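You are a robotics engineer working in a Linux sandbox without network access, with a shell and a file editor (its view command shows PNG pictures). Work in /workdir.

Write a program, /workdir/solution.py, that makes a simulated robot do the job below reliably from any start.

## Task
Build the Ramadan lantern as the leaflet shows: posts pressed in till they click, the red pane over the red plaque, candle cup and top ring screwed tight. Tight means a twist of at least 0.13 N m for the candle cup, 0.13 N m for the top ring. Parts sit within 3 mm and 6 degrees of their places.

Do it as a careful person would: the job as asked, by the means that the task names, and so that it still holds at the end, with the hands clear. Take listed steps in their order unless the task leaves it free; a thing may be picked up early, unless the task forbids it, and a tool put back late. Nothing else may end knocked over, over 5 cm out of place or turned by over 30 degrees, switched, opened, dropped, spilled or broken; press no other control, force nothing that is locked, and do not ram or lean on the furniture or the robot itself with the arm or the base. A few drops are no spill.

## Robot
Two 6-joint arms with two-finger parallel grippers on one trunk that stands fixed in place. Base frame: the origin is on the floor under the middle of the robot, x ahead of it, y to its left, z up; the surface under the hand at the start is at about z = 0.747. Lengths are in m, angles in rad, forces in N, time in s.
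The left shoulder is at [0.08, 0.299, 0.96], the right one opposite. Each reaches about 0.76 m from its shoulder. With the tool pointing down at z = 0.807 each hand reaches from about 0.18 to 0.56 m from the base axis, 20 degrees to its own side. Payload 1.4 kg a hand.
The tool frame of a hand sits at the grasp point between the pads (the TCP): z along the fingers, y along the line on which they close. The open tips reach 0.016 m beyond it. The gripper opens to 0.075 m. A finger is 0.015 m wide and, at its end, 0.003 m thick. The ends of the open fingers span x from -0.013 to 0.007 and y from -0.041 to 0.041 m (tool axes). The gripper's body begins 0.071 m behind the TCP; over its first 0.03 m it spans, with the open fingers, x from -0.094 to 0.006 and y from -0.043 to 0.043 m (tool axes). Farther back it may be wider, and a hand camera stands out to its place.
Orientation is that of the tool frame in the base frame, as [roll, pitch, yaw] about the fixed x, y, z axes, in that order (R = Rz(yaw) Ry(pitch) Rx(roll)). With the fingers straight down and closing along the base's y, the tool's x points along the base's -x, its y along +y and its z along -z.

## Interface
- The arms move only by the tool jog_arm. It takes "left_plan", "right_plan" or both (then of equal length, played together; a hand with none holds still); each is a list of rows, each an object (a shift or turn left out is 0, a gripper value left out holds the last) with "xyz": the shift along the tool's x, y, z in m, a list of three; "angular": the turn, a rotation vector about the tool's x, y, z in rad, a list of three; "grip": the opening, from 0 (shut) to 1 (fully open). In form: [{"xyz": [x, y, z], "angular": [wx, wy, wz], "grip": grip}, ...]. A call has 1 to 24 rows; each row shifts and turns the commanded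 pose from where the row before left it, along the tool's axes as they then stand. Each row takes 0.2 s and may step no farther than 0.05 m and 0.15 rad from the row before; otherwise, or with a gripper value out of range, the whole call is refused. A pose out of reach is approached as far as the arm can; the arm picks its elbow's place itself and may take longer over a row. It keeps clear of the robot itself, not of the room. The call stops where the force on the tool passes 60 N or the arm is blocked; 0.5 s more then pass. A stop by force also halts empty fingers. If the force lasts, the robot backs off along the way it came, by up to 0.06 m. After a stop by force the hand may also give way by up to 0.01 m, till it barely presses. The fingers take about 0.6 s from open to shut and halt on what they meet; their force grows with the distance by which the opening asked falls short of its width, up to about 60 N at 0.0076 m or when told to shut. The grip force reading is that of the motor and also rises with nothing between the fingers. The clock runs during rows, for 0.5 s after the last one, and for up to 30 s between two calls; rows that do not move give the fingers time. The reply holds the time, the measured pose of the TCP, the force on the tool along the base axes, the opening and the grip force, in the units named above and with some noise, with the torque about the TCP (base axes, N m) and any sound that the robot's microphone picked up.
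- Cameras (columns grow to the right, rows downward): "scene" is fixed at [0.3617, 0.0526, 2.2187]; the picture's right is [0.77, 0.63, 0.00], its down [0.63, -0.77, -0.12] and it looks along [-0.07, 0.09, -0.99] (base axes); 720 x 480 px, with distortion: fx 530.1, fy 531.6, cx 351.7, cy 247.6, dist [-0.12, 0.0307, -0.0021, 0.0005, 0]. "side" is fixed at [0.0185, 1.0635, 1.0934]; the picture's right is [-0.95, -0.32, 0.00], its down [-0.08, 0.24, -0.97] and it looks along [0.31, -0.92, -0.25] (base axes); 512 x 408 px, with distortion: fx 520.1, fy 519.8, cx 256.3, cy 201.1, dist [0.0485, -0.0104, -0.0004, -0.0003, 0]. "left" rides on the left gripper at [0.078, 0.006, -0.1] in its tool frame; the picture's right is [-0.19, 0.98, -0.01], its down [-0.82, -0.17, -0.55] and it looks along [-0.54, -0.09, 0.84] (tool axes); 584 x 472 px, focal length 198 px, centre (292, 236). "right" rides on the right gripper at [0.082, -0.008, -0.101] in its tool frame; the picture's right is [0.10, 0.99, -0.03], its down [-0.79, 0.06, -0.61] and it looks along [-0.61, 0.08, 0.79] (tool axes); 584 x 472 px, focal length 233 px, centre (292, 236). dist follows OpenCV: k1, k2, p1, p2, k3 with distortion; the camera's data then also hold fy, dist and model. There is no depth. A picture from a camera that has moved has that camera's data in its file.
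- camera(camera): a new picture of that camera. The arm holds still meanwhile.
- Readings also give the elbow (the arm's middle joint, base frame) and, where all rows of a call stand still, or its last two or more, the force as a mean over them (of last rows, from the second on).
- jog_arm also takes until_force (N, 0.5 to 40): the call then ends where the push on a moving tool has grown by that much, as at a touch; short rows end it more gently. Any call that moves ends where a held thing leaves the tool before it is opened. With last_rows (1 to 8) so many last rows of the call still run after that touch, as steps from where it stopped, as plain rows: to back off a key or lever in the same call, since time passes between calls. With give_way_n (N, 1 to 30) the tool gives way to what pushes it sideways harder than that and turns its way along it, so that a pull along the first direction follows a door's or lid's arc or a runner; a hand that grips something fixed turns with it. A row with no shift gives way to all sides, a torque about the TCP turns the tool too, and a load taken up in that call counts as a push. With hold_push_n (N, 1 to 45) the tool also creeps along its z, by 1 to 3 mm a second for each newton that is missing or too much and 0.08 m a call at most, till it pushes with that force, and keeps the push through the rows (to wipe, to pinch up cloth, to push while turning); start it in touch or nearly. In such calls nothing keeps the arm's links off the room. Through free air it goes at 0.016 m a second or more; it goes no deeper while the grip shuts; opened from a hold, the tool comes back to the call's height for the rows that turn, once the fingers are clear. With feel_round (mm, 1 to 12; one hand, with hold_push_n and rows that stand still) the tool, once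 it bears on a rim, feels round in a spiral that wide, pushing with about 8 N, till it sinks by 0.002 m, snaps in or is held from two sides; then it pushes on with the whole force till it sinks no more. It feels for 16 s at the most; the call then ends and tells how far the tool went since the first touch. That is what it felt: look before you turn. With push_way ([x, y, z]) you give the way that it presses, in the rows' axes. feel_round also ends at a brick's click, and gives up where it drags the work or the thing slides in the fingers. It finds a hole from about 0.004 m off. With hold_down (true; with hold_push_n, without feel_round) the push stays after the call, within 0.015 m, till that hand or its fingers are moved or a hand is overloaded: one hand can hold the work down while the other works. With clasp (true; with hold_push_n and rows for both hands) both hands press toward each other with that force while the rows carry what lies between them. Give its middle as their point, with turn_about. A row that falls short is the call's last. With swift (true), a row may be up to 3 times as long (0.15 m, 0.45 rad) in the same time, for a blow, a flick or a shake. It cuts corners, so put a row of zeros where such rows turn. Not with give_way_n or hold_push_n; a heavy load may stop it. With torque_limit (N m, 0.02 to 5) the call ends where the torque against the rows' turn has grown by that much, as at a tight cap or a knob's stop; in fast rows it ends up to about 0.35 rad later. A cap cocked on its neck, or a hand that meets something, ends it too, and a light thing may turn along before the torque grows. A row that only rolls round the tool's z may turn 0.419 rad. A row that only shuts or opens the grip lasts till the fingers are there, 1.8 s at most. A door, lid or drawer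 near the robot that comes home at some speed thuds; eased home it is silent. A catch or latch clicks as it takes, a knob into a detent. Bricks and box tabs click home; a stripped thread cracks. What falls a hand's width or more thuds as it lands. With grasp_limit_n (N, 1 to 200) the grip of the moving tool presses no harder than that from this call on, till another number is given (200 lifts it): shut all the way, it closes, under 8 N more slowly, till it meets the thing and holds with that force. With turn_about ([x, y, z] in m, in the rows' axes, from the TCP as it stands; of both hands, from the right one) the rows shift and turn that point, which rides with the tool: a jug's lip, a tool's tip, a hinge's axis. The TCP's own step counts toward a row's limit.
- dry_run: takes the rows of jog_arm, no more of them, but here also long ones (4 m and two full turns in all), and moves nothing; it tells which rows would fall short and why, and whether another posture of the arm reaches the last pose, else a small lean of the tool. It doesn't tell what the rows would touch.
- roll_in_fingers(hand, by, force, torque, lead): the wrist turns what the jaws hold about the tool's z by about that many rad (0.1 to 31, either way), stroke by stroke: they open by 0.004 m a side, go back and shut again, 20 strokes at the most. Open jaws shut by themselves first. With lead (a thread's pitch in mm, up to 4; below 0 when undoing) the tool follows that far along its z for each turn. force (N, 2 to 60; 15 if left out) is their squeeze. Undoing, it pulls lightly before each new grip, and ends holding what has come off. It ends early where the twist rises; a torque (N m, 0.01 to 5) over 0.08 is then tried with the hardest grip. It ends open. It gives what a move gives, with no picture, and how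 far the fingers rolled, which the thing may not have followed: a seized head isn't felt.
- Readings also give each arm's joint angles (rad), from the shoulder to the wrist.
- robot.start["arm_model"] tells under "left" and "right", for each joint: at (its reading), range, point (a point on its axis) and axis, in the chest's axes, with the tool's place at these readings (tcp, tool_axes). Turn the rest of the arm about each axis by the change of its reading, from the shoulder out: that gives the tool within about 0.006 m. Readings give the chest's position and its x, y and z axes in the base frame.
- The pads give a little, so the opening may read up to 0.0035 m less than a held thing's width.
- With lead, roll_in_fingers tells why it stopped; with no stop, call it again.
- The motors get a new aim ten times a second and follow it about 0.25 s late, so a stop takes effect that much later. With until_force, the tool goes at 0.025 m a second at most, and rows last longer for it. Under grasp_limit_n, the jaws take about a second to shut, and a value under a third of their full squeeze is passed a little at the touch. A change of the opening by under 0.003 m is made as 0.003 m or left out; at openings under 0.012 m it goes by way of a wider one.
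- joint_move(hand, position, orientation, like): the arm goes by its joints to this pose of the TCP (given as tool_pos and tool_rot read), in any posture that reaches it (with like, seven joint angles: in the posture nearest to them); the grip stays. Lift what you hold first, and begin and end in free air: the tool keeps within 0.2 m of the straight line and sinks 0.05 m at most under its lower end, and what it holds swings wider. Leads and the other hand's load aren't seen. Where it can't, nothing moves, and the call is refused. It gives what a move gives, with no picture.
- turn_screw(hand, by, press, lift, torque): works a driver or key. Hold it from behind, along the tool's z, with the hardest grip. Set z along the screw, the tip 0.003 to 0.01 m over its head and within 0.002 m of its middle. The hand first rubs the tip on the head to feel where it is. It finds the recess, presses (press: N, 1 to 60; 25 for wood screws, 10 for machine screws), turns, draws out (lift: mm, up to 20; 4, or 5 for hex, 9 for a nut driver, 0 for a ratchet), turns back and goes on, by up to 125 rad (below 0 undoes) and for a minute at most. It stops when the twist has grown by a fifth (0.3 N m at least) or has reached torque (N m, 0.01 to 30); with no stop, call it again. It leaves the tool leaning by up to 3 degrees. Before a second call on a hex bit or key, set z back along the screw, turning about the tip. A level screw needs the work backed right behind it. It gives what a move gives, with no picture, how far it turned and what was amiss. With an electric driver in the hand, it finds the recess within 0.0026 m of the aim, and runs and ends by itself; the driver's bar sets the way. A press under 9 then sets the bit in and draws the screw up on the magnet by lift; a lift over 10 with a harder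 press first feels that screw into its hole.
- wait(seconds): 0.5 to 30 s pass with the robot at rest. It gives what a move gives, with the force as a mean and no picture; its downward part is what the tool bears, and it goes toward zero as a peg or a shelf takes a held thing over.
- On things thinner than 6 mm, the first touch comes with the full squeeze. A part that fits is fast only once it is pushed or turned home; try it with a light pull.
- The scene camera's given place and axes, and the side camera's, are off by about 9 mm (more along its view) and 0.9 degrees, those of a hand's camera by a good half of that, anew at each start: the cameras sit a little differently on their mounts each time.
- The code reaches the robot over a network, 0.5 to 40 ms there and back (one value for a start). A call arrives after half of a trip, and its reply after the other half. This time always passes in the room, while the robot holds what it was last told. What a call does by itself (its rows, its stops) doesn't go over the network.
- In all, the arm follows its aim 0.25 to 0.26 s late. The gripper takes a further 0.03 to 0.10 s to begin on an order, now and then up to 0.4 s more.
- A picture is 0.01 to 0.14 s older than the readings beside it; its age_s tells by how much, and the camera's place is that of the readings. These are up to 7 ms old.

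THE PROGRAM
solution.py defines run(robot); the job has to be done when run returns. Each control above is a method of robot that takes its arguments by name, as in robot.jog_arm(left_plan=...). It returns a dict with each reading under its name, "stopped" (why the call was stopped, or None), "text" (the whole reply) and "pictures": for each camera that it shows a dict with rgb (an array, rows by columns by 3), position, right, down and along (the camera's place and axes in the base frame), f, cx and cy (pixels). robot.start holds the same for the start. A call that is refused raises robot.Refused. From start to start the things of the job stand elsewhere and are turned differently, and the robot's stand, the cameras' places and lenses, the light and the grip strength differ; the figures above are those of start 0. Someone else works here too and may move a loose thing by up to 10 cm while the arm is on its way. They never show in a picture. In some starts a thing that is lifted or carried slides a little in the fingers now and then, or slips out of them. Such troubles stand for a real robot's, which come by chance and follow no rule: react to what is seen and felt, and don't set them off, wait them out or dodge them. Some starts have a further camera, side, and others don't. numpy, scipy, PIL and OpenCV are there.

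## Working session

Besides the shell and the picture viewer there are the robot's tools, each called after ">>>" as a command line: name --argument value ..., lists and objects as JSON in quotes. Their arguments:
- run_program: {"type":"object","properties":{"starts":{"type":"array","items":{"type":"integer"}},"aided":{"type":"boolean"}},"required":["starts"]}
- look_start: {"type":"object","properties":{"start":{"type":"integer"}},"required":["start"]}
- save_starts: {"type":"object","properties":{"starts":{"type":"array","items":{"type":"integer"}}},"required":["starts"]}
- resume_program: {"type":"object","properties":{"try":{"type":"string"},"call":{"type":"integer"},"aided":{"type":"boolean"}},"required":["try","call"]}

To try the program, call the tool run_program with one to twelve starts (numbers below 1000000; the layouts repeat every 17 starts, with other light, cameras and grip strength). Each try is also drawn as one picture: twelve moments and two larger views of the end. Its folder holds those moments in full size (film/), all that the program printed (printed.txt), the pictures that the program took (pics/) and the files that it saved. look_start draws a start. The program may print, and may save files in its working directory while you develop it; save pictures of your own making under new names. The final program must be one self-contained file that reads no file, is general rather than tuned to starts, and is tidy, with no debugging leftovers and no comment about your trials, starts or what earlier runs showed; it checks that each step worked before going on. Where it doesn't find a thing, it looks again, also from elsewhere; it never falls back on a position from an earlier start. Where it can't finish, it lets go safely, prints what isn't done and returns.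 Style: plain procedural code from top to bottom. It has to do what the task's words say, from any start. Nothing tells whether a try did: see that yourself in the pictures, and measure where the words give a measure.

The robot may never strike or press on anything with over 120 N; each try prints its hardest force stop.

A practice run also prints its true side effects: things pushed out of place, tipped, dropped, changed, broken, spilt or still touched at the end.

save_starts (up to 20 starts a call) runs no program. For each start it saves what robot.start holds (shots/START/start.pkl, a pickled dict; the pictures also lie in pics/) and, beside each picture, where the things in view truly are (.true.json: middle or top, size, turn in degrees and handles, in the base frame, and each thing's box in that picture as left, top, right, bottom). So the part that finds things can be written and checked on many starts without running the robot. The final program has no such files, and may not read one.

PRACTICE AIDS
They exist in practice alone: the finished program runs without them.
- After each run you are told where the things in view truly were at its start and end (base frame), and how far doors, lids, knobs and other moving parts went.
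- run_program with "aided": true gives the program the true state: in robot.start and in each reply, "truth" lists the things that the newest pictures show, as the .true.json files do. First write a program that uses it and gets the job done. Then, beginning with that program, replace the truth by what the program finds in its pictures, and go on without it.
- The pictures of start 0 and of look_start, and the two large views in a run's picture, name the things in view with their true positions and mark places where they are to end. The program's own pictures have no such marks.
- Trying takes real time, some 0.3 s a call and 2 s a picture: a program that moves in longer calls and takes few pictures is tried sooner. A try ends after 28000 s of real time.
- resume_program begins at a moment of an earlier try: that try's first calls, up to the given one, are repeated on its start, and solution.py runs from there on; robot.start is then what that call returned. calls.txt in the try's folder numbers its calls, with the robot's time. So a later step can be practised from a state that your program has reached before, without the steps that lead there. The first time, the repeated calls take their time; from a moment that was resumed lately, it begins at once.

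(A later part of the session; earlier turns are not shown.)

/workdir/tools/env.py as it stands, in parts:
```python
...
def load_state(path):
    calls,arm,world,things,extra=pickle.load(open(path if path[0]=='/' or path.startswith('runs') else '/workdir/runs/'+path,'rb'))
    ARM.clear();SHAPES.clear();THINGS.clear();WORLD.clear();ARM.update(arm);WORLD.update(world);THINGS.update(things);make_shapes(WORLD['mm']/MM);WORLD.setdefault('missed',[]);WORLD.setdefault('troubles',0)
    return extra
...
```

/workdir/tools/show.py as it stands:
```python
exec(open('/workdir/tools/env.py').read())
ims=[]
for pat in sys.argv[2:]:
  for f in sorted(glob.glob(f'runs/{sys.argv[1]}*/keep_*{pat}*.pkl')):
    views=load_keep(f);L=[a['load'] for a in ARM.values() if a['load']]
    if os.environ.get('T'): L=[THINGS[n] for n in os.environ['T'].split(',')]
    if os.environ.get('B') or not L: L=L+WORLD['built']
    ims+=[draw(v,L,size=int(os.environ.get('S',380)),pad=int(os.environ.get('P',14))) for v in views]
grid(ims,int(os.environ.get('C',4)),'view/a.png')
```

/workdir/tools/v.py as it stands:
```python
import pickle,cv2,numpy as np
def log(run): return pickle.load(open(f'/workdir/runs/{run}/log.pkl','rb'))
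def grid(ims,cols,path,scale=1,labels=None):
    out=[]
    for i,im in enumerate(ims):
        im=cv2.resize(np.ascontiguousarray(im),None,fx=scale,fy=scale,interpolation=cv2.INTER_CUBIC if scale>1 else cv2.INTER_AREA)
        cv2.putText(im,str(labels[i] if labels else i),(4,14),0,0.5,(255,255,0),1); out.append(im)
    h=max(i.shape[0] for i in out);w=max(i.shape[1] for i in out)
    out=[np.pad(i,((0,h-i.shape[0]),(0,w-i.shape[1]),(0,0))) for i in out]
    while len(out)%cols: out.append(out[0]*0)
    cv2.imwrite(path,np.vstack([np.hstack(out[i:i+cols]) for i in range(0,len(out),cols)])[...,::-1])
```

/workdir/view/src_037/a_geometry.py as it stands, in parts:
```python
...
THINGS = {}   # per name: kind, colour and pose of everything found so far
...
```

```bash
cd /workdir && cat src/e_finding.py
```

```text
# ---------------------------------------------------------------- finding things by colour and shape

CELL = 0.003
PANE_COLOURS = ('red', 'green', 'blue', 'yellow')
POSTS = ('post 1', 'post 2', 'post 3', 'post 4')
LAYERS = np.arange(27) * 2 * CELL
# How each kind can rest on a level top; all but the ring are laid out upright.
RESTS = {kind: [np.eye(3), rx(QUARTER)] for kind in ('post', 'pane', 'candle')}
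RESTS.update(plinth=[np.eye(3)], roof=[np.eye(3), rx(2.18)], cup=[np.eye(3), rx(1.1), rx(QUARTER), rx(np.pi)],
             ring=[rx(1.81), rx(1.45) @ rz(0.6), rx(1.45) @ rz(-0.6), np.eye(3)])


def learn_greys(views):
    """Each camera's colour cast, from its own grey fingers."""
    for hand in HANDS:
        own = [view for view in views if view['hand'] == hand]
        fingers = cv2.erode(1 - beside_gripper(own[0], 1), np.ones((25, 25), np.uint8)) > 0
        grey = np.median([np.median(view['rgb'][fingers], axis=0) / np.median(view['rgb'][fingers]) for view in own], 0)
        ARM[hand]['grey'] = (grey / grey.mean()).astype(np.float32)


def likeness(view, colour, rgb):
    """How much some pixels of a view look like a colour, from 0 to 1."""
    r, g, b = np.log(rgb / ARM[view['hand']]['grey'] + 6).transpose(2, 0, 1)
    if colour == 'red':
        value = np.minimum(r - g - 0.45, 2.5 * (r - g) - (r - b)) / 0.5
    elif colour == 'green':
        value = (g - np.maximum(r, b + 0.1)) / 0.3
    elif colour == 'blue':
        value = (b - g - 0.3) / 0.4
    elif colour == 'white':
        value = np.exp(np.minimum(r, b)) / 200
    else:
        value = np.minimum(r - b - 0.45, 4 * (0.66 * (r - b) - r + g)) / 0.9
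    return np.clip(value, 0, 1)


def seen_on(plane, size, cell, view, picture):
    """A picture as it falls on a plane; rows run along the plane's x, columns along its y."""
    P = (inv(view['T']) @ plane)[:3]
    H = np.array([[view['f'], 0, CENTRE[0]], [0, view['f'], CENTRE[1]], [0, 0, 1]]) @ (P[:, [1, 0, 3]] * [cell, cell, 1])
    flat = cv2.warpPerspective(picture, H, (size[1], size[0]), flags=cv2.INTER_LINEAR | cv2.WARP_INVERSE_MAP)
    flat[H[2, 0] * np.arange(size[1]) + H[2, 1] * np.arange(size[0])[:, None] + H[2, 2] < 0.02] = 0
    return flat


def trust_in(view, level):
    """How much each pixel counts: the hand not at all; on a level plane the near ones most, the leaflet not."""
    weight = beside_gripper(view, 4).astype(np.float32)
    if level:
        eye, way = view['T'][:3, 3], rays(view, np.indices((59, 73))[::-1].reshape(2, -1).T * 8 + 3.5)
        nearness = np.exp(-0.7 * (norm(way[:, :2]) / np.maximum(-way[:, 2], 0.01)) ** 2)
        nearness[hidden(eye + 2 * way, eye, np.vstack([solids_of([THINGS['leaflet']]), view['hands']]))] = 0
        weight *= cv2.resize(nearness.reshape(59, 73).astype(np.float32), SIZE)
    return weight


def below(view, plane, size, cell):
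    """The first and last cells of the part of a grid that lies near a view."""
    return np.clip((apply(inv(plane), view['T'][:3, 3])[:2] + [[-0.5], [0.5]]) / cell, 0, size).astype(int)


def mosaic(views, picture_of, planes, size, cell=CELL):
    """The mean of the views' pictures on some planes."""
    total = np.zeros((len(planes), *size, np.atleast_3d(picture_of(views[0])).shape[2] + 1), np.float32)
    for view in views:
        low, high = below(view, planes[0], size, cell)
        if np.all(high > low):
            weight = trust_in(view, planes[0][2, 2] > 0.9)
            weighted = np.dstack([np.atleast_3d(picture_of(view)) * weight[..., None], weight]).astype(np.float32)
            for plane, part in zip(planes, total[:, low[0]:high[0], low[1]:high[1]]):
                part += seen_on(plane @ shift(*low * cell, 0), high - low, cell, view, weighted)
    return total[..., :-1] / (total[..., -1:] + 0.02)


def bench():
    """The strip of the table in front of the leaflet, as a patch: its corner's pose and its size in cells."""
    corner = THINGS['leaflet']['T'] @ shift(-0.6, -0.42, 0)
    return raised(corner, WORLD['table'] - corner[2, 3]), np.array([400, 170])


def patch_around(point, reach):
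    return shift(point[0] - reach, point[1] - reach, WORLD['table']), np.full(2, int(2 * reach / CELL))


def colour_volume(views, colour, patch, heights):
    planes = [raised(patch[0], height) for height in heights]
    return mosaic(views, lambda view: np.sqrt(likeness(view, colour, view['rgb'])), planes, patch[1])[..., 0]


def level_edges(views, patch, height):
    """The level edges at a height, as complex numbers: twice the angle of the edge's normal, and as their
    length how well the views agree on it."""
    plane, size = patch[0] @ shift(-CELL / 4, -CELL / 4, height), patch[1]
    total, count = np.zeros(2 * size, np.complex64), np.full(2 * size, 0.3, np.float32)
    for view in views:
        low, high = below(view, plane, 2 * size, CELL / 2)
        if np.all(high > low + 2):
            flat, weight = (seen_on(plane @ shift(*low * CELL / 2, 0), high - low, CELL / 2, view, picture)
                            for picture in (np.sqrt(view['rgb'] + np.float32(4)), np.sqrt(trust_in(view, True))))
            twice = sum(np.moveaxis((cv2.Sobel(flat, -1, 0, 1) + 1j * cv2.Sobel(flat, -1, 1, 0)) ** 2, 2, 0))
            weight = cv2.erode(weight, np.ones((5, 5), np.uint8))
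            total[low[0]:high[0], low[1]:high[1]] += weight * twice / (np.abs(twice) + 4)
            count[low[0]:high[0], low[1]:high[1]] += weight
    return (total / count).reshape(size[0], 2, size[1], 2).mean((1, 3))


def resting(kind, R):
    """The pose of a part that is turned by R and rests on a level top, with its middle over the origin."""
    thing = {'kind': kind, 'T': pose(R)}
    return pose(R, [*-middle(thing)[:2], -skin(thing)[:, 2].min()])


def best_cells(values, count):
    return np.column_stack(np.unravel_index(np.argsort(-values.ravel())[:count], values.shape))


def look_up(grid, cells, offsets):
    strides = np.array(grid.strides) // grid.itemsize
    return grid.ravel().take((cells @ strides[-2:])[:, None] + offsets.round().astype(int) @ strides, mode='clip')


def best_places(kind, patch, cells, poses, scores):
    """The poses that score best, each at a place of its own that no known thing takes up."""
    taken, left, places = solids_of(THINGS.values()), np.max(scores, axis=0), []
    while left.max() > 0 and len(places) < 4:
        i = left.argmax()
        thing = {'kind': kind, 'T': patch[0] @ shift(*cells[i] * CELL, 0) @ poses[np.argmax([row[i] for row in scores])]}
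        left[norm(cells - cells[i]) * CELL < 0.018] = 0
        if (distance([middle(thing) + 0.01 * UP], taken)[0] > 0.008 and (distance(skin(thing), taken) < -0.002).mean() < 0.04
                and distance([middle(thing)], WORLD['furniture'])[0] > -0.004):
            places.append(thing['T'])
    return places


def places_by_body(kind, rests, patch, volume):
    """Where a part would be full of its colour and the space round it not."""
    poses, scores, cells, root = [], [], None, np.sqrt(volume)
    for R in rests:
        rest = {'kind': kind, 'T': resting(kind, R)}
        cloud = np.random.default_rng(0).uniform(skin(rest).min(0) - 0.02, skin(rest).max(0) + 0.02, (30000, 3))
        cloud = cloud[cloud[:, 2] > 0.12 * skin(rest)[:, 2].max()]
        gap = distance(cloud, solids_of([rest]))
        inside, around = cloud[(gap < 0) & (gap > -0.008)][:90], cloud[(gap > 0.006) & (gap < 0.016)][:130]
        if cells is None:
            layer = volume[int((inside[:, 2].mean() + 0.009) / (2 * CELL))]
            width = 2 * int(np.ptp(inside[:, :2], axis=0).min() / CELL / 2) + 1
            cells = best_cells(cv2.blur(layer, (width, width)) - cv2.blur(layer, (2 * width + 5, 2 * width + 5)), 4000)
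        turns = np.arange(24) * np.pi / 12 if R[2, 2] < 0.9 else np.arange(9 if SYMMETRY[kind] else 1) * np.pi / 18
        for T in [pose(rz(turn), height * UP) for turn in turns for height in (0, BOARD * WORLD['mm'])]:
            fill, halo = (look_up(root, cells, apply(T, p)[:, [2, 0, 1]] / CELL / [2, 1, 1]) for p in (inside, around))
            scores.append(fill.mean(1) - np.square(np.square(halo)).mean(1) ** 0.25)
            poses.append(T @ rest['T'])
    return best_places(kind, patch, cells, poses, scores)


def places_by_rim(kind, patch, edges_at, tint_at):
    """Where level edges and the colour at them look like a standing pane's or candle's top, or the ring's loop."""
    mm = WORLD['mm']
    if kind == 'ring':
        marks, heights = np.vstack([hoop(LOOP + k * WIRE, 0) for k in (-1, 0, 1)]), np.array([7, 13, 19]) * mm
        hanging = pose(rx(QUARTER)) @ shift(0, 0, -LOOP_MIDDLE * mm)
    else:
        marks = edge([-PANE_HALF, 0, 0], [PANE_HALF, 0, 0], 3) if kind == 'pane' else hoop(11, 0)
        heights = np.add([0, BOARD], PANE_TOP if kind == 'pane' else CANDLE_TOP) * mm
        hanging = shift(0, 0, -heights[0])
    width, inward, power = {'pane': (3, 0.7, 1), 'candle': (9, 0.7, 3), 'ring': (13, 1, 1)}[kind]
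    layers, poses, scores = [(height, edges_at(height), tint_at(height - 3 * mm)) for height in heights], [], []
    cells = best_cells(sum(cv2.blur(np.abs(edges) * tint ** 2, (width, width)) for _, edges, tint in layers), 5000)
    for height, edges, tint in layers:
        for turn in np.arange(48 if kind == 'pane' else 1) * np.pi / 48:
            offsets, along = (marks[:, :3] @ rz(turn).T)[:, :2] * mm / CELL, marks[:, 3:] @ rz(turn).T
            met = (-look_up(edges, cells, offsets) * (along[:, 0] - 1j * along[:, 1]) ** 2).real.mean(1)
            scores.append(met * look_up(tint, cells, inward * offsets).mean(1) ** power)
            poses.append(pose(rz(turn), height * UP) @ hanging)
    return best_places(kind, patch, cells, poses, scores)


def colour_of(name):
    return {'candle': 'white'}.get(name, name if name in PANE_COLOURS else 'brass')


def kind_of(name):
    return 'pane' if name in PANE_COLOURS else name.split()[0]


def contrast(thing, views, most=0.3):
    """How much more of its colour a thing shows than what is seen just beside it."""
    own, sums = solids_of([thing]), np.zeros((2, 2))
    for view in views:
        eye, pixels = view['T'][:3, 3], project(view, skin(thing))
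        low, high = np.clip([pixels.min(0) - 6, pixels.max(0) + 6], 0, SIZE - 1)
        pixels = np.random.default_rng(0).uniform(low, high, (400, 2))
        near, far = (eye + rays(view, pixels) * (norm(middle(thing) - eye) + more) for more in (0, 0.15))
        free = ~hidden(near, eye, in_the_way(view, all_but(thing)))
        looks = likeness(view, colour_of(thing['name']), sample(view['rgb'], pixels[None], cv2.INTER_LINEAR))[0]
        beside = hidden(far, eye, own, -6 * MM) & ~hidden(far, eye, own, -1.5 * MM)
        sums += [(looks[free & part].sum(), (free & part).sum()) for part in (hidden(far, eye, own), beside)]
    return min(np.subtract(*sums[:, 0] / (sums[:, 1] + 5)), most)


def gleam(view):
    """How much brassier or brighter each pixel is than its surroundings."""
    looks = np.dstack([255 * likeness(view, 'brass', view['rgb']), view['rgb']]).astype(np.uint8)
    more = looks.astype(np.float32) - cv2.medianBlur(looks, 61)
    shine = cv2.morphologyEx(np.maximum(more[..., 1], 0), cv2.MORPH_TOPHAT, np.ones((7, 7), np.uint8))
    return cv2.GaussianBlur(np.clip(np.maximum(more[..., 0] / 255, shine / 80), 0, 0.6), (0, 0), 1.0)


def likeliest_rings(thing, views):
    """By random trial, the poses near a rough one in which the ring covers the most brass and the least else."""
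    rng, mm, T = np.random.default_rng(0), WORLD['mm'], thing['T']
    balls = np.vstack([circle(LOOP, 0, 20) @ rx(QUARTER) + LOOP_MIDDLE * UP, *(circle(8, z, 8) for z in (2.8, 9))]) * mm
    maps = [gleam(view) - 0.15 for view in views]
    poses = np.array([about(pivot, rz(k * np.pi / 10)) @ T for pivot in (apply(T, LOOP_MIDDLE * mm * UP), middle(thing)) for k in range(20)])
    for spread in 0.82 ** np.arange(12):
        moves = np.tile(np.eye(4), (800, 1, 1))
        moves[:, :3, :3] = Rotation.from_rotvec(rng.normal(0, spread, (800, 3)) * [0.15, 0.15, 0.4]).as_matrix()
        moves[:, :3, 3] = rng.normal(0, 0.003 * spread, (800, 3)) + 0.02 * (UP - moves[:, :3, 2])
        poses, worth = poses[np.arange(800) % 40] @ moves, 0
        cloud = balls @ poses[:, :3, :3].transpose(0, 2, 1) + poses[:, None, :3, 3]
        for view, looks in zip(views, maps):
            pixels = project(view, cloud)
            flat = (pixels @ [1, 1j] * norm(view['T'][:3, 3] - T[:3, 3]) / view['f']).astype(np.complex64)
            crowding = np.maximum(1 - np.abs(flat[:, None] - flat[:, :, None]) / 0.007, 0).sum(1)
            worth += (sample(looks, pixels, cv2.INTER_LINEAR) / crowding).sum(1)
        poses = poses[np.argsort(-worth)[:40]]
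    return poses[::6]


def likely_poses(thing):
    """A rough pose and those that it is easily mistaken for."""
    T, kind = thing['T'], thing['kind']
    if T[2, 2] < 0.9:
        return [raised(about(middle(thing), rotmat(turn * T[:3, 1])) @ T @ shift(0, 0, along * MM), height * MM)
                for turn, along, height in product((0, np.pi), (0, -6, 6), (0, 8))]
    levels = [T] + [raised(T, WORLD['table'] + height - T[2, 3]) for height in (0, BOARD * MM)]
    moves = [shift(x * MM, 0, 0) for x in (0, -7, 7)] if kind == 'pane' else [pose(rz(k * np.pi / 8)) for k in range(4)]
    return [level @ move for level in levels for move in moves] if kind in ('post', 'pane') else [T]


def settle(thing, views, hops=0):
    """Fits a thing that is known only roughly; returns how well its edges and its colour bear the result out."""
    views, kind, spread, reaches = best_views(thing, views, 8), thing['kind'], (5, 5, 3, 0.3, 0.3, 12), (4, 3, 2)
    if kind == 'ring':
        spread, reaches = (1.5, 1.5, 1.5, 6, 6, 6), (2.5, 2)
    elif kind == 'roof' or thing['T'][2, 2] < 0.9:
        spread, hops = (6, 6, 6, 6, 6, 10), 3 * hops
    starts = likeliest_rings(thing, views[:5]) if kind == 'ring' else likely_poses(thing)
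    fit_from(starts, [thing], views[:5], spread, (8, 6, 4, 3, 2) if kind in ('plinth', 'roof') else reaches, hops=hops,
             bonus=lambda: contrast(thing, views, 1) / 2 if hops and kind != 'candle' else 0)
    return fit([thing], views, spread, (2, 2, 1.5))[0] + contrast(thing, views)


def search(name, views, places):
    """Tries a part at some places in turn, and notes the one where it fits best."""
    best = (0.58, None)
    for tries, T in enumerate(places):
        thing = {'name': name, 'kind': kind_of(name), 'T': T}
        score = settle(thing, views)
        note('   try', name, middle(thing) * 1000, score, contrast(thing, best_views(thing, views, 8)), level=2)  # DEV
        best = max(best, (score, thing), key=lambda pair: pair[0])
        if best[0] > 0.8 - 0.03 * tries:
            break
    if best[1]:
        THINGS[name] = best[1]
        best[1]['score'] = best[0]  # DEV


def find_parts(names, views, patch, fallen=False):
    """Looks for some parts on a patch of the table; returns the names of those that it misses."""
    volume = cache(lambda colour: colour_volume(views, colour, patch, LAYERS) ** 3)
    edges_at = cache(lambda height: level_edges(views, patch, height))
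    for name in names:
        THINGS.pop(name, None)
        kind, colour, places = kind_of(name), colour_of(name), []
        rests = [[R] for R in RESTS[kind]] if fallen else [RESTS[kind][:3 if kind == 'ring' else 1]]
        if colour == 'brass' or fallen:
            places += [places_by_body(kind, some, patch, volume(colour)) for some in rests]
        if kind in ('pane', 'candle', 'ring'):
            places.append(places_by_rim(kind, patch, edges_at, lambda height: colour_volume(views, colour, patch, [height])[0]))
        search(name, views, [T for row in zip_longest(*places) for T in row if T is not None])
    return [name for name in names if name not in THINGS]


def find_leaflet(views, points):
    """Finds the leaning plane that holds most features, and the page from how they spread in it."""
    points, best = points[(points[:, 2] > WORLD['table'] - 0.04) & (norm(points[:, :2]) < 1.1)], (0, None, None)
    for turn in np.radians(np.arange(-170, -10, 0.5)):
        R = rz(turn) @ rx(QUARTER - PAGE_LEAN)
        depth = points @ R[:, 2]
        close = np.exp(-((depth - depth[:, None]) / 0.004) ** 2)
        if close.sum(1).max() > best[0]:
            best = (close.sum(1).max(), R, points[close[close.sum(1).argmax()] > 0.3])
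    _, R, printed = best
    printed = printed[np.all(np.abs((printed - np.median(printed, 0)) @ R) < [0.3, 0.22, 1], axis=1)]
    normal = np.linalg.svd(printed - printed.mean(0))[2][2]
    R = rotmat(np.cross(R[:, 2], normal) * np.sign(R[:, 2] @ normal)) @ R
    low, high = np.percentile(printed @ R, [2, 98], axis=0)
    page = pose(R, R @ ((low + high) / 2 - [0, PAGE_HEIGHT * MM / 2, 0]))
    leaflet = THINGS['leaflet'] = {'name': 'leaflet', 'kind': 'leaflet', 'T': page @ pose(rx(PAGE_LEAN - QUARTER))}
    views = best_views(leaflet, views, 10)
    for step, reaches in ((0.015, (8, 5, 3)), (0.006, (5, 4, 3, 2))):
        starts = [shift(*R @ [x, y, 0]) @ leaflet['T'] for x, y in product((-step, 0, step), repeat=2)]
        fit_from(starts, [leaflet], views[:6], (10, 10, 1, 0.2, 0.2, 2), reaches, page)
    return fit([leaflet], views, (4, 4, 2, 0.5, 0.5, 1), frame=page)[0] > 0.4


def read_leaflet(views):
    """The panes' colours in the order back, left, right, front, from the leaflet's fifth and sixth picture."""
    leaflet = THINGS['leaflet']
    page, views = leaflet['T'] @ pose(rx(QUARTER - PAGE_LEAN)), best_views(leaflet, views, 6)
    patches = [page @ shift(x * MM, y * MM, 0) for x, y in ((165, 208), (141, 204), (-154, 66), (-90, 225))]
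    colours = np.median(mosaic(views, lambda view: view['rgb'], patches, np.array([12, 18]), MM), axis=(1, 2))
    r, g, b = np.log((colours[:3] + 6) / (colours[3] + 6)).T
    looks = {'green': g - (r + b) / 2, 'blue': b - g, 'yellow': r - (g + b) / 2}
    note('leaflet', looks, level=2)  # DEV
    return (*max(permutations(looks), key=lambda order: sum(looks[c][i] for i, c in enumerate(order))), 'red')


def level_on(thing, views):
    """Turns the frame so that a thing stands level in it, and takes the table's height from its foot."""
    motion = about(thing['T'][:3, 3], rotmat(np.cross(thing['T'][:3, 2], UP)))
    for holder, key in [(arm, 'base') for arm in ARM.values()] + [(other, 'T') for other in THINGS.values()]:
        holder[key] = motion @ holder[key]
    place_views(views)
    WORLD['table'] = thing['T'][2, 3]


def find_plinth(views):
    """Finds the plinth, trying several sizes, and takes the size of all parts from it."""
    tried = []
    for scale in (0.94, 0.98, 1.02):
        make_shapes(scale)
        if not find_parts(['plinth'], views, bench()):
            plinth = THINGS['plinth']
            for _ in range(3):
                score, growth = fit([plinth], best_views(plinth, views, 16), (4, 4, 4, 0.3, 0.3, 3), growth=0.03)
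                make_shapes(WORLD['mm'] / MM * (1 + growth))
            tried.append((score, WORLD['mm'] / MM, plinth))
    if tried:
        note('plinth', [(round(a, 2), round(b, 3)) for a, b, _ in tried], level=2)  # DEV
        _, scale, THINGS['plinth'] = max(tried, key=lambda row: row[0])
        THINGS['plinth']['score'] = _  # DEV
        make_shapes(scale)
    return bool(tried)


def find_blocks(views, height, size, slack, count):
    """Finds the level rectangles of about a size that stand on the bench, such as the boards; returns their solids."""
    corner, cells = bench()[0] @ shift(-0.18, -0.03, 0), bench()[1] + [120, 40]
    edges, found, blocks = level_edges(views, (corner, cells), height), [], []
    half, leeway = (np.array(size) / 2 / CELL).round().astype(int), int(slack / CELL)
    for turn in np.radians(np.arange(-30, 30.1, 0.75)):
        T = about(np.r_[cells / 2, 0], rz(turn))
        along = cv2.warpAffine((edges * np.exp(-2j * turn)).real, T[[1, 0]][:, [1, 0, 3]], cells[::-1],
                               flags=cv2.INTER_LINEAR | cv2.WARP_INVERSE_MAP)
        lines = [cv2.blur(along, (2 * half[1] - 9, 1)), cv2.blur(-along, (1, 2 * half[0] - 9))]
        near = [np.sqrt(np.maximum(maximum_filter1d(lines[k], 2 * leeway + 1, k), 0)) for k in (0, 1)]
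        score = sum(np.roll(near[k], side * half[k], k) for k in (0, 1) for side in (-1, 1)) / 4
        for cell in best_cells(score * (score == maximum_filter1d(score.max(1), 150)[:, None]), count):
            steps = [cell[k] + side * half[k] + np.arange(-leeway, leeway + 1) for k in (0, 1) for side in (-1, 1)]
            cuts = [lines[0][:, cell[1]]] * 2 + [lines[1][cell[0]]] * 2
            sides = [step[cut.take(step, mode='clip').argmax()] for step, cut in zip(steps, cuts)]
            found.append((score[tuple(cell)], apply(corner, apply(T, block(*sides, -9, height / CELL)) * CELL)))
    for score, corners in sorted(found, key=lambda pair: -pair[0]):
        if score > 0.48 and len(blocks) < count and all(norm(corners.mean(0) - b.mean(0)) > 0.3 for b in blocks):
            note('block', score, corners.mean(0), level=2)  # DEV
            blocks.append(corners)
    return blocks


def turn_to_plaque(views):
    """Turns the plinth's frame so that the red plaque lies on its -y side; tells whether one side is clearly red."""
    plinth, mm, reds = THINGS['plinth'], WORLD['mm'], []
    for k in range(4):
        spots = apply(plinth['T'] @ pose(rz(k * QUARTER)), np.linspace([-18, -66, 14], [18, -66, 14], 9) * mm)
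        seen = [likeness(view, 'red', sample(view['rgb'], project(view, spots)[None])).mean() for view in views
                if share_seen(view, spots, THINGS.values()) > 0.8]
        reds.append(sum(seen) / (len(seen) + 1))
    move_to(WORLD['built'], plinth['T'] @ pose(rz(np.argmax(reds) * QUARTER)))
    note('plaque', np.array(reds))  # DEV
    return max(reds) > 0.1 + 1.5 * sorted(reds)[2]
```

```bash
cd /workdir && T=ring S=330 C=4 P=70 python3 tools/show.py 037_start77 0889 0908 0911 0950 0965; python3 - <<'E'
exec(open('/workdir/tools/env.py').read())
for st in ('survey','yellow','red','roof'):
    load_state(f'037_start77/state_{st}.pkl'); print(st, THINGS['ring']['T'][:3,3]*1000, THINGS['ring']['T'][:3,2], THINGS['ring'].get('gone'))
E
grep -i "ring\|board" runs/037_start77/printed.txt | head -20
```

```text
survey [624.13 170.62 760.04] [0.86 0.49 0.15] None
yellow [624.13 170.62 760.04] [0.86 0.49 0.15] None
red [624.13 170.62 760.04] [0.86 0.49 0.15] None
roof [624.13 170.62 760.04] [0.86 0.49 0.15] None
uble: the ring has slipped out.
Trouble: the ring is no longer there.
During handling of the above exception, another exception occurred:
```

View /workdir/view/a.png

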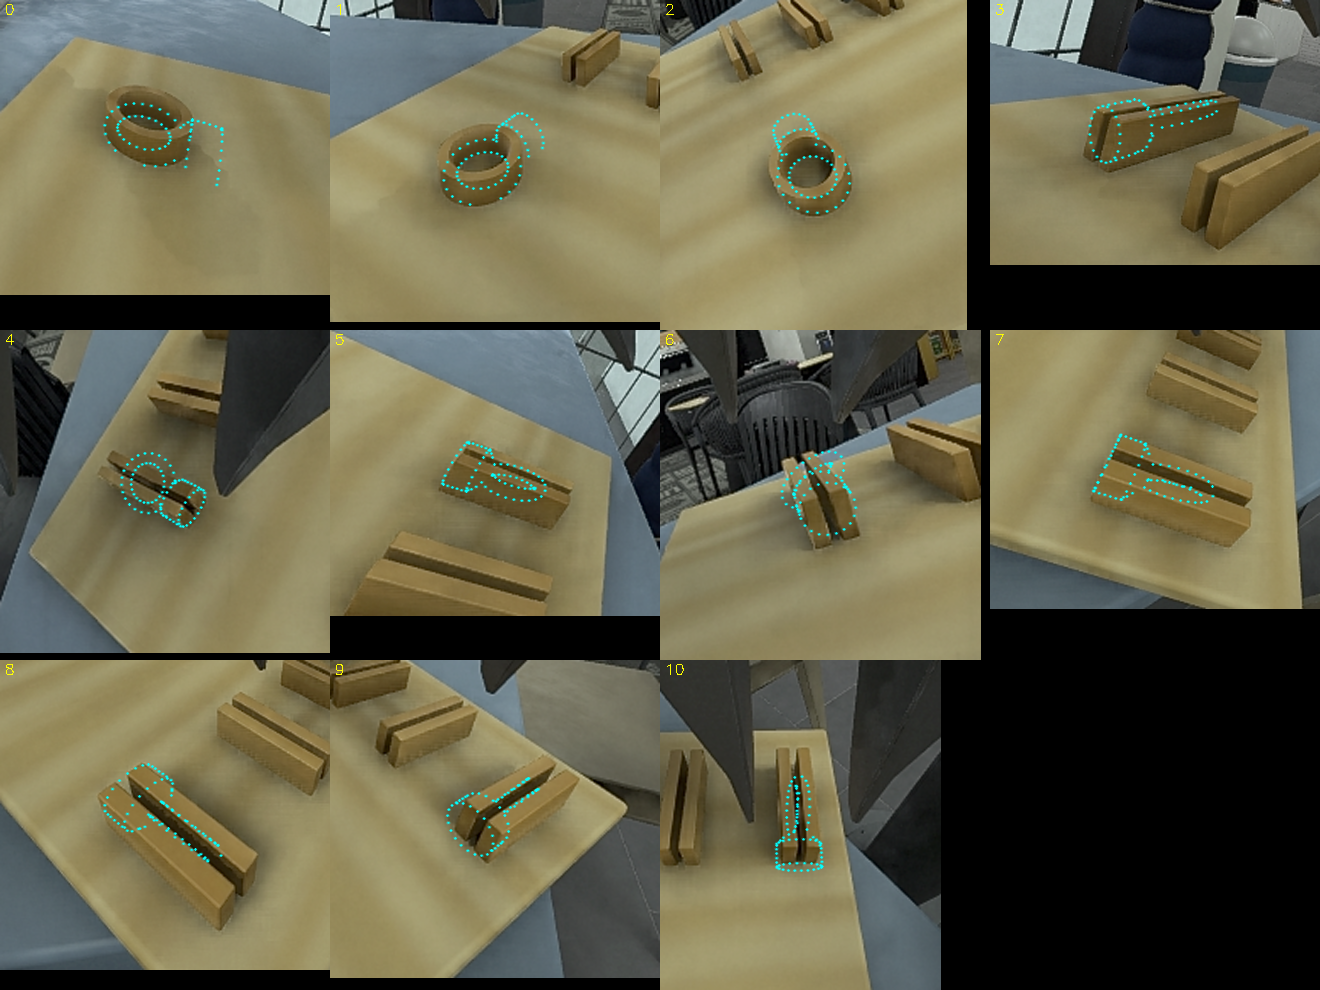

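```bash
cd /workdir && for d in runs/03[4-7]_start*; do [ -f $d/log.txt ] && echo "$(basename $d) | $(grep 'try ring' $d/log.txt | head -4 | awk '{print $(NF-1)}' | tr '\n' ' ') | $(grep 'closer ring' $d/log.txt | awk '{print $4}' | tr '\n' ' ') | cup $(grep 'try cup' $d/log.txt | head -4 | awk '{print $(NF-1)}' | tr '\n' ' ') | $(grep 'closer cup' $d/log.txt | awk '{print $4}' | tr '\n' ' ') | candle $(grep 'try candle' $d/log.txt | head -4 | awk '{print $(NF-1)}' | tr '\n' ' ') | $(grep 'closer candle' $d/log.txt | awk '{print $4}' | tr '\n' ' ') | posts $(grep 'closer post' $d/log.txt | awk '{print $4}' | sort | head -1)"; done; cat src/b_shapes.py
```

```text
034_start21 |  |  | cup  |  | candle  |  | posts 
035_start39 | 1.025  | 1.082  | cup 1.074  | 0.997  | candle 1.09  | 0.916  | posts 1
035_start42 | 0.751 0.752 0.755  | 0.929  | cup 1.112  | 1.084  | candle 0.896  | 0.846  | posts 1
035_start43 | 0.607 1.135  | 0.925  | cup 1.17  | 1.05  | candle 0.88  | 0.835  | posts 1
035_start46 | 0.465 -0.445 1.025  | 1.064  | cup 1.113  | 1.114  | candle 0.722 0.727 0.369 0.143  | 0.835  | posts 1
035_start49 | 1.103  |  | cup 1.204  | 1.144  | candle 0.925  | 0.957  | posts 2
035_start54 | 0.738 0.386 1.07  |  | cup 1.182  | 1.122  | candle 0.954  | 0.856  | posts 1
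036_start51 | 0.859  | 0.903  | cup 1.069  | 1.043  | candle 0.933  | 0.773  | posts 1
036_start52 | 1.096  | 1.066 1.105  | cup 1.126  | 1.062  | candle 0.896  | 0.655  | posts 1
036_start53 | 0.773 0.645 0.51 0.646  | 1.07 1.038 1.094 0.452 1.121 1.089  | cup 1.098  | 1.101  | candle 0.982  | 0.986  | posts 1
036_start55 | 0.917  | 1.04  | cup 1.058  | 1.072  | candle 0.857  | 0.88  | posts 1
036_start56 | 0.647 0.997  | 1.061 1.089  | cup 1.049  | 1.078  | candle 1.094  | 1.123  | posts 1
036_start57 | 1.016  | 1.119  | cup 1.138  | 1.118  | candle 0.972  | 1.152  | posts 1
036_start58 | 0.989  | 0.94 1.081  | cup 1.066  | 1.082  | candle 0.873  | 0.936  | posts 1
036_start59 | 0.318 0.563 0.573 0.362  | 0.887  | cup 1.093  | 1.054  | candle 0.843  | 0.867  | posts 1
036_start60 | 0.605 1.085  |  | cup 1.122  | 1.128  | candle 0.897  | 0.926  | posts 1
036_start61 | 1.121  | 1.067 0.998  | cup 1.13  | 1.106  | candle 1.057  | 1.048  | posts 1
036_start62 | 1.101  | 1.1 1.117  | cup 1.18  | 1.129  | candle 1.034  | 1.05  | posts 1
036_start71 | 0.955  | 1.002  | cup 1.07  | 1.0  | candle 1.04  | 1.012  | posts 1
037_start63 | 0.992  | 1.097  | cup 1.039  | 1.111  | candle 0.945  | 1.109  | posts 1
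037_start64 | 1.049  | 1.088  | cup 1.082  | 1.068  | candle 0.868  | 0.832  | posts 1
037_start65 | 0.884  | 1.053  | cup 1.118  | 1.107  | candle 0.987  | 0.938  | posts 1
037_start66 | 0.867  | 1.023  | cup 0.994  | 1.086  | candle 0.185 0.223 0.162 0.156  | 0.931  | posts 1
037_start67 | 0.865  | 1.085  | cup 1.135 0.629 1.083  | 1.082 0.386 1.067  | candle 0.86  | 0.856  | posts 1
037_start68 | 0.95  | 0.957  | cup 1.112  | 1.157  | candle 1.117  | 0.855  | posts 1
037_start69 | 1.006  | 1.033 1.082 1.036 0.959 0.967 0.975  | cup 0.975  | 1.04  | candle 0.819  | 0.656  | posts 1
037_start70 | 0.805  | 0.887 1.029  | cup 1.024  | 1.063  | candle 0.867  | 0.848  | posts 1
037_start72 | 0.89  | 0.934  | cup 1.081  | 1.067  | candle 0.799 0.344  | 0.97  | posts 1
037_start77 | 0.66 0.798 0.787 0.689  | 0.59 0.641 0.293 0.806 0.711  | cup 1.164  | 1.092  | candle 0.923  | 0.951  | posts 1
037_start79 | 1.088  |  | cup 1.172  | 1.11  | candle 0.953  | 0.693  | posts 1
037_start88 | 1.137  | 1.12 1.071  | cup 1.188 1.153  | 1.149 0.125 1.091  | candle 1.009  | 1.095  | posts 1
# ---------------------------------------------------------------- shapes
# Parts are given in mm, upright, from the middle of their foot. A solid is the convex hull of some corners.

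FACES = 14
PLINTH_TOP, SOCKET, STUD = 20.0, 42.0, 10.0
PEG, POST_TOP, POST_HALF = 12.0, 121.0, 8.0
PANE_HALF, PANE_TOP = 37.25, 108.0
CUP_FLOOR, CUP_TOP, CANDLE_TOP = 16.0, 32.0, 58.0
SKIRT, EAVE, RIDGE, DOME_TOP = 8.0, 11.5, 47.0, 77.5
LOOP_MIDDLE, LOOP, WIRE = 29.5, 14.0, 2.8
BOARD = 12.0
PAGE_HALF, PAGE_HEIGHT, PAGE_LEAN = 210.0, 300.0, np.radians(30)

# Round pieces as (bottom, top, bottom radius, top radius); square ones likewise with half their width.
ROUND = {'plinth': [(PLINTH_TOP, PLINTH_TOP + STUD, 3, 3)],
         'cup': [(0, 14, 9, 9), (14, CUP_TOP, 16, 16)],
         'candle': [(0, CANDLE_TOP, 11, 11)],
         'roof': [(RIDGE, 52, 15.7, 15.7), (52, 54.5, 15.7, 21.2), (54.5, 67, 21.2, 21.2), (67, DOME_TOP, 21.2, 11.2),
                  (DOME_TOP, DOME_TOP + STUD, 3, 3)],
         'ring': [(0, 11, 10.8, 10.8), (11, 15.5, 10.8, 6)]}
SQUARE = {'plinth': [(0, 2, 66, 66), (2, 8, 66, 60), (8, PLINTH_TOP, 60, 60)],
          'post': [(0, PEG, 4.5, 4.5), (PEG, POST_TOP, POST_HALF, POST_HALF)],
          'roof': [(0, SKIRT, 53, 53), (SKIRT, EAVE, 60, 60), (EAVE, RIDGE, 60, 17)]}
SYMMETRY = {'plinth': 4, 'cup': 0, 'candle': 0, 'post': 4, 'pane': 2, 'roof': 4, 'ring': 2}
SHAPES = {}


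def rectangle(x0, x1, y0, y1, z):
    return np.array([(x0, y0, z), (x1, y0, z), (x1, y1, z), (x0, y1, z)], float)


def square(half, z):
    return rectangle(-half, half, -half, half, z)


def block(x0, x1, y0, y1, z0, z1):
    return np.vstack([rectangle(x0, x1, y0, y1, z0), rectangle(x0, x1, y0, y1, z1)])


def circle(radius, z, count=12):
    a = np.arange(count) * 2 * np.pi / count
    return np.c_[radius * np.cos(a), radius * np.sin(a), np.full(count, z)]


def faces_of(corners):
    planes = np.unique(ConvexHull(corners).equations.round(6) + 0.0, axis=0)
    return planes[np.arange(FACES) % len(planes)]


def skin_of(solids, spacing):
    """Points all over some solids."""
    points = [np.vstack(solids)]
    for corners in solids:
        a, b = np.triu_indices(len(corners), 1)
        between = np.linspace(corners[a], corners[b], int(np.ptp(corners, axis=0).max() / spacing) + 3).reshape(-1, 3)
        points.append(between[distance(between, faces_of(corners)[None]) > -0.5 * MM])
    points = np.vstack(points)
    return points[np.unique((points / spacing).round(), axis=0, return_index=True)[1]]


def edge(a, b, spacing):
    """Marks along a straight edge: each is a point and the edge's direction."""
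    a, b = np.asarray(a, float), np.asarray(b, float)
    count = max(2, round(norm(b - a) / spacing))
    return np.c_[np.linspace(a, b, count + 2)[1:-1], np.tile(unit(b - a), (count, 1))]


def rim(corners, spacing):
    return np.vstack([edge(a, b, spacing) for a, b in zip(corners, np.roll(corners, -1, 0))])


def ribs(lower, upper, spacing):
    return np.vstack([edge(a, b, spacing) for a, b in zip(lower, upper)])


def hoop(radius, z, count=20):
    points = circle(radius, z, count)
    return np.c_[points, unit(np.cross(UP, points))]


def roof_stars():
    """Marks on the dark stars of the roof's four slopes."""
    star = circle(1, 0, 16) * np.tile([[1], [0.575]], (8, 1))
    marks = np.vstack([rim(radius * star + [x, y, 0], 9)[::3]
                       for x, y, radius in ((0, 31.7, 8.5), (-28.2, 12.4, 5.3), (28.2, 12.4, 5.3))])
    marks = marks.reshape(-1, 2, 3) @ rx(np.arctan2(RIDGE - EAVE, 43)).T + [[0, -60, EAVE], [0, 0, 0]]
    return np.vstack([(marks @ rz(k * QUARTER).T).reshape(-1, 6) for k in range(4)])


def make_shapes(scale):
    """Fills SHAPES with each kind's solids, skin and fixed edges, in metres."""
    solids = {kind: [np.vstack([circle(a, z0), circle(b, z1)]) for z0, z1, a, b in ROUND.get(kind, [])]
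              + [np.vstack([square(a, z0), square(b, z1)]) for z0, z1, a, b in SQUARE.get(kind, [])]
              for kind in SYMMETRY}
    pane = block(-PANE_HALF, PANE_HALF, -1.5, 1.5, 0, PANE_TOP)
    page = rectangle(-PAGE_HALF, PAGE_HALF, 0, PAGE_HEIGHT, 0) @ rx(QUARTER - PAGE_LEAN).T
    ruled = np.array([[(x, 7, 0), (x, 269, 0)] for x in (-120.3, -40.1, 40.1, 120.3)]
                     + [[(-200, y, 0), (200, y, 0)] for y in (138, 269)]) @ rx(QUARTER - PAGE_LEAN).T
    solids['pane'] = [pane]
    solids['leaflet'] = [np.vstack([page, page[:2] + [0, 195, 0]])]
    solids['ring'] += [block(LOOP - WIRE, LOOP + WIRE - 1, 1 - WIRE, WIRE - 1, -6, 6) @ ry(k * np.pi / 4).T
                       + LOOP_MIDDLE * UP for k in range(8)]
    edges = {'plinth': [rim(square(60, PLINTH_TOP), 7), rim(square(60, 8), 20), rim(square(66, 2), 14)]
             + [rim(square(4.9, PLINTH_TOP) + corner, 3) for corner in square(SOCKET, 0)],
             'cup': [hoop(16, CUP_TOP, 28), hoop(12.5, CUP_TOP), hoop(16, 14), hoop(9, 0)],
             'candle': [hoop(11, CANDLE_TOP), hoop(11, 0)],
             'post': [ribs(rectangle(-x, x, -y, y, PEG), rectangle(-x, x, -y, y, POST_TOP - 6), spacing)
                      for x, y, spacing in ((POST_HALF, POST_HALF, 6), (POST_HALF, 2, 14), (2, POST_HALF, 14))]
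             + [rim(square(POST_HALF, PEG), 4), rim(square(4, POST_TOP), 4), rim(square(3.5, 0), 3),
                ribs(square(4.5, 1), square(4.5, PEG), 3)] + [rim(square(7, POST_TOP), 2)[k::7] for k in (0, 6)],
             'pane': [ribs(pane[:4], pane[4:], 6), rim(pane[:4], 7), rim(pane[4:], 5)],
             'roof': [rim(square(60, SKIRT), 8), rim(square(60, EAVE), 8), rim(square(53, 0), 10), roof_stars(),
                      ribs(square(60, EAVE), square(17, RIDGE), 6), hoop(11.2, DOME_TOP, 12)],
             'ring': [hoop(10.8, 0), hoop(10.8, 11)],
             'leaflet': [rim(page, 12)] + [edge(a, b, 25) for a, b in ruled]}
    for kind in solids:
        size = MM if kind == 'leaflet' else scale * MM
        scaled = [corners * size for corners in solids[kind]]
        SHAPES[kind] = {'faces': np.array([faces_of(corners) for corners in scaled]),
                        'skin': skin_of(scaled, 0.002 + np.ptp(np.vstack(scaled), axis=0).max() / 12),
                        'edges': np.vstack(edges[kind]) * np.repeat([size, 1], 3)}
    WORLD['mm'] = scale * MM


def outline(kind, eye):
    """A part's edges and the flanks of its round pieces, as seen from a point in the part's own frame."""
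    mm, marks = WORLD['mm'], [np.zeros((0, 6))]
    eye = eye / mm
    for z0, z1, a, b in ROUND.get(kind, []):
        facing = (a + (b - a) * (eye[2] - z0) / (z1 - z0)) / (norm(eye[:2]) + 1e-9)
        if abs(facing) < 1:
            for side in (-1, 1):
                out = rz(bearing(eye) + side * np.arccos(facing))[:, 0]
                marks.append(edge(a * out + z0 * UP, b * out + z1 * UP, 3))
    if kind == 'ring':
        core = hoop(LOOP, 0, 24).reshape(-1, 2, 3) @ rx(QUARTER).T
        points, along = core[:, 0] + LOOP_MIDDLE * UP, core[:, 1]
        marks += [np.c_[points + side * unit(np.cross(along, eye - points)), along] for side in (-WIRE, WIRE)]
    return np.vstack([SHAPES[kind]['edges'], np.vstack(marks) * np.repeat([mm, 1], 3)])


def gripper(hand, width):
    """The shape of a hand in its tool frame: two solids for each finger, then rail, motor and camera."""
    key = (hand, round(width / (2 * MM)))
    if key not in SHAPES:
        solids, half = [], key[1]
        for side in (-1, 1):
            cuts = [rectangle(back, 6.5, side * half, side * (half + thick), z)
                    for z, back, thick in ((15.5, -4, 2.5), (-25, -46, 13), (-59, -92, 28))]
            solids += [np.vstack(cuts[:2]), np.vstack(cuts[1:])]
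        camera = apply(ARM[hand]['bracket'], block(-14, 14, -14, 14, -32, -2) * MM) / MM
        solids += [block(-94, 7, -48, 48, -86, -59), block(-92, -60, -17, 17, -115, -86),
                   np.vstack([circle(30, -86), circle(30, -200)]) + [-44, 0, 0], camera,
                   np.vstack([camera[:4], block(-20, -15, -5, 5, -122, -112)[::2]])]
        solids = [corners * MM for corners in solids]
        fingers, body = skin_of(solids[0:3:2], 0.007), skin_of(solids[1:2] + solids[3:], 0.016)
        SHAPES[key] = {'solids': solids, 'faces': np.array([faces_of(corners) for corners in solids]),
                       'fingers': fingers, 'body': body, 'skin': np.vstack([fingers, body])}
    return SHAPES[key]


def placed(faces, T):
    return faces @ inv(T)


def distance(points, faces):
    """About how far each point lies outside the nearest of some solids."""
    heights = faces[..., :3].reshape(-1, 3) @ np.transpose(points) + faces[..., 3].reshape(-1, 1)
    return heights.reshape(len(faces), FACES, len(points)).max(1).min(0, initial=1.0)


def hidden(points, eye, faces, graze=0.4 * MM):
    """Which points lie behind one of some solids."""
    at_eye = (faces[..., :3] @ eye + faces[..., 3] + graze)[..., None]
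    at_point = faces[..., :3] @ points.T + faces[..., 3:] + graze
    crossing = at_eye / (at_eye - at_point + 1e-12)
    enters = np.where(at_eye > 0, np.where(at_point > 0, 2, crossing), 0).max(1)
    leaves = np.where((at_eye <= 0) & (at_point > 0), crossing, 1).min(1)
    return (enters < leaves).any(0)


def solids_of(things):
    return np.vstack([np.zeros((0, FACES, 4))] + [placed(SHAPES[t['kind']]['faces'], t['T']) for t in things])
```

```bash
cd /workdir && cat src/g_motion.py
```

```text
# ---------------------------------------------------------------- moving and looking
# A step that doesn't work raises RuntimeError, with what was seen or felt.

GIVE = 1 / np.array([400, 400, 400, 20, 20, 15])   # how far a motor falls behind its aim, rad per N m
STILL = {'xyz': [0, 0, 0]}


def require(condition, trouble):
    if not condition:
        raise RuntimeError(trouble)


def reading(hand, name):
    return WORLD['reply'][f'{hand}_{name}']


def read_pose(hand):
    return pose(Rotation.from_euler('xyz', reading(hand, 'tool_rot')).as_matrix(), reading(hand, 'tool_pos'))


def lens_pose(picture):
    u, _, vt = np.linalg.svd(np.column_stack([picture['right'], picture['down'], picture['along']]))
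    return pose(u @ vt, picture['position'])


def posture(hand):
    return inverse(hand, read_pose(hand))


def tool(hand):
    return true_pose(hand, posture(hand), ARM[hand])


def jog(hand, rows, **options):
    """Plays some rows, and keeps track of the load: where it is, whether it has clicked home or has been lost."""
    arm = ARM[hand]
    for first in range(0, len(rows), 24):
        reply = WORLD['reply'] = WORLD['robot'].jog_arm(**{hand + '_plan': rows[first:first + 24]}, **options)
        trouble = reply['stopped'] or 'out of reach' in reply['text'] and 'out of reach'
        for side, load in [(side, ARM[side]['load']) for side in HANDS if ARM[side]['load']]:
            load['T'] = tool(side) @ load['hold'] if side == hand else load['T']
            load['fast'] |= load['kind'] == 'post' and 'snap' in str(reply.get('heard'))
            if reading(side, 'width') < load['width'] / 2:
                ARM[side]['load'], trouble = None, f"the {load['name']} has slipped out"
                load['T'] = raised(load['T'], WORLD['table'] - skin(load)[:, 2].min())
        if trouble:
            arm.update(aim=posture(hand), goal=tool(hand), lag=np.zeros(6))
            raise RuntimeError(trouble)


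def drive(hand, aims, still=0, **options):
    """Leads the motors' aims through some postures."""
    poses = [forward(hand, ARM[hand]['aim'])]
    for a, b in zip([ARM[hand]['aim'], *aims], aims):
        coarse = np.array([forward(hand, q) for q in np.linspace(a, b, 7)])
        steps = np.linalg.inv(coarse[:-1]) @ coarse[1:]
        count = int(6 * max(norm(steps[:, :3, 3]).max() / 0.042, norm(rotvec(steps[:, :3, :3])).max() / 0.13)) + 1
        poses += [forward(hand, q) for q in np.linspace(a, b, count + 1)[1:]]
    steps = [inv(A) @ B for A, B in zip(poses, poses[1:])]
    ARM[hand]['aim'] = aims[-1]
    jog(hand, [{'xyz': D[:3, 3].tolist(), 'angular': rotvec(D[:3, :3]).tolist()} for D in steps] + [STILL] * still, **options)


def set_jaws(hand, opening, force=200):
    jog(hand, [{'grip': min(float(opening) / OPEN, 1.0)}], grasp_limit_n=force)


def pushing(hand, q, force):
    """How far the aims have to lie beyond a posture for the pads to push down with a force."""
    places, axes, R = skeleton(q)
    levers = places[5] - R @ (WRIST - PAD * UP) - places
    return (GIVE + ARM[hand]['flex']) * np.cross(levers, axes)[:, 2] * force


def aims_for(hand, poses, force=0.0):
    postures = [joints_for(hand, T, 0.0) for T in poses]
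    require(all(q is not None for q in postures), f"the {hand} hand can't reach that far")
    ARM[hand]['goal'] = poses[-1]
    return [q + ARM[hand]['lag'] + pushing(hand, q, force) for q in postures]


def glide(hand, T, step=0.012, force=0.0, still=0):
    """Moves the tool in a straight line."""
    drive(hand, aims_for(hand, line(ARM[hand]['goal'], T, step), force), still)


def twist(hand, point, angle, force=0.0):
    """Turns the tool clockwise about the upright through a point."""
    turns = np.linspace(0, -angle, int(abs(angle) / 0.125) + 2)[1:]
    drive(hand, aims_for(hand, [about(point, rz(turn)) @ ARM[hand]['goal'] for turn in turns], force))


def off_goal(hand):
    """How far the foot of the load, or the middle of the pads, is from where it should be."""
    tip = ARM[hand]['load']['hold'][:3, 3] if ARM[hand]['load'] else PAD * UP
    return apply(tool(hand), tip) - apply(ARM[hand]['goal'], tip)


def home_in(hand, T, tolerance=0.4 * MM):
    """Moves the tool in a straight line, then shifts the aims till it really is there."""
    arm = ARM[hand]
    glide(hand, T, 0.008)
    for _ in range(6):
        note('     home', off_goal(hand) * 1000, reading(hand, 'force'), level=2 if norm(reading(hand, 'force')) > 8 or _ == 5 else 3)  # DEV
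        if norm(off_goal(hand) * [1, 1, 0.5]) < tolerance:
            break
        require(norm(off_goal(hand)) < 0.003 or norm(reading(hand, 'force')) < 14, f'the {hand} hand has met something')
        arm['lag'] = arm['lag'] + 0.6 * (joints_for(hand, T, 0.0) - posture(hand))
        arm['lag'] /= max(1, np.abs(arm['lag']).max() / 0.15)
        glide(hand, T)


def solids_now(hand):
    return arm_solids(hand, posture(hand), reading(hand, 'width'))


def room_for(hand, *left_out):
    return obstacles(all_but(ARM[hand]['load'], *left_out), [solids_now(OTHER[hand])])


def way_to(hand, q, detours=150):
    return route(hand, posture(hand), q, reading(hand, 'width'), room_for(hand), ARM[hand]['load'], detours)


def travel(hand, q, still=1):
    """Takes an arm to a posture, round whatever is in the way."""
    arm = ARM[hand]
    require(q is not None, f"the {hand} hand can't reach that far")
    if effort(posture(hand), q) > 0.015:
        way = way_to(hand, q)
        require(way, f'no free way for the {hand} arm')
        arm.update(goal=true_pose(hand, q, arm), lag=np.zeros(6), amend=np.eye(4))
        drive(hand, [b for a, b in zip([posture(hand), *way], way) if norm(b - a) > 1e-6], still)


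def park(hand):
    """Takes an arm aside; the other one first, if that is in its way."""
    for side in [hand] if way_to(hand, PARKED[hand]) else [OTHER[hand], hand]:
        travel(side, PARKED[side], 0)


def look(hand):
    arm, picture = ARM[hand], WORLD['robot'].camera(camera=hand)['pictures'][hand]
    view = {'hand': hand, 'q': inverse(hand, lens_pose(picture) @ inv(arm['bracket'])), 'rgb': picture['rgb'],
            'f': arm['f'], 'slack': 0.2, 'width': reading(hand, 'width'),
            'other': (posture(OTHER[hand]), reading(OTHER[hand], 'width'))}
    place_views([view])
    return {**view, 'T': arm['amend'] @ view['T']}


def survey_postures(hand, first):
    """Postures of all sorts, high over the table, that look at the whole bench."""
    postures = []
    for i, heading in enumerate(np.linspace(*{'left': (1.35, -0.85), 'right': (-0.6, 1.0)}[hand], 22), first):
        far, high, tilt, lean, roll = (0.5 + i * np.array([0.618, 0.414, 0.732, 0.449, 0.16])) % 1
        R = pointing(heading, 0.65 * tilt) @ rx(0.9 * lean - 0.45) @ rz(1.6 * np.sin(2 * np.pi * roll))
        reached = (joints_for(hand, pose(R, FOOT[hand] + rz(heading) @ [reach, 0, 0.09 * high - 0.005]), 0.06)
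                   for reach in np.arange(0.26 + 0.08 * far + 0.05 * tilt, 0.2, -0.02))
        postures += [q for q in reached if q is not None][:1]
    return postures


def wake(robot):
    WORLD.update(robot=robot, reply=robot.start, errors=np.zeros(2 * len(ARM_SPREAD)), table=0.75,
                 furniture=TRUNK, built=[], missed=[], troubles=0)
    make_shapes(1.0)
    for hand in HANDS:
        picture = robot.start['pictures'][hand]
        ARM[hand] = {'bracket': inv(read_pose(hand)) @ lens_pose(picture), 'f': picture['f'], 'load': None,
                     'aim': posture(hand), 'goal': read_pose(hand), 'lag': np.zeros(6), 'amend': np.eye(4)}
        ARM[hand].update(arm_from(np.zeros(len(ARM_SPREAD)), hand))


def find_all(views, points):
    """Finds the leaflet, the plinth, the furniture and the parts."""
    THINGS.clear()
    learn_greys(views)
    require(find_leaflet(views, points), 'the leaflet is not to be seen')
    level_on(THINGS['leaflet'], views)
    WORLD['panes'] = read_leaflet(views)
    require(find_plinth(views), 'the plinth is not to be seen')
    level_on(THINGS['plinth'], views)
    WORLD['built'] = [THINGS['plinth']]
    require(turn_to_plaque(views), 'the red plaque is not to be seen')
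    blocks = find_blocks(views, BOARD * WORLD['mm'], np.multiply((250, 280), WORLD['mm']), 0.003, 2)
    blocks += find_blocks(views, 0.085, (0.22, 0.286), 0.016, 1)
    trunk = pose(rz(bearing(foot('left') - foot('right')) - QUARTER), foot('left')) @ shift(*-FOOT['left'])
    WORLD['furniture'] = np.array([*placed(TRUNK, trunk), *map(faces_of, blocks)])
    missing = find_parts(['roof', *POSTS, 'cup', 'ring', *PANE_COLOURS, 'candle'], views, bench())
    find_parts(missing, views, bench())


def survey(views):
    """Looks all over the bench, adding to some views; calibrates the arms from them, and finds what is there."""
    for hand in HANDS:
        drive(hand, [PARKED[hand]])
    for hand, first in product(HANDS, [len(views)]):
        for q in survey_postures(hand, first):
            drive(hand, [q], 2)
            views.append(look(hand))
        drive(hand, [PARKED[hand]])
    keep('survey', views)  # DEV
    find_all(views, calibrate(views))
    checkpoint('survey')  # DEV
```

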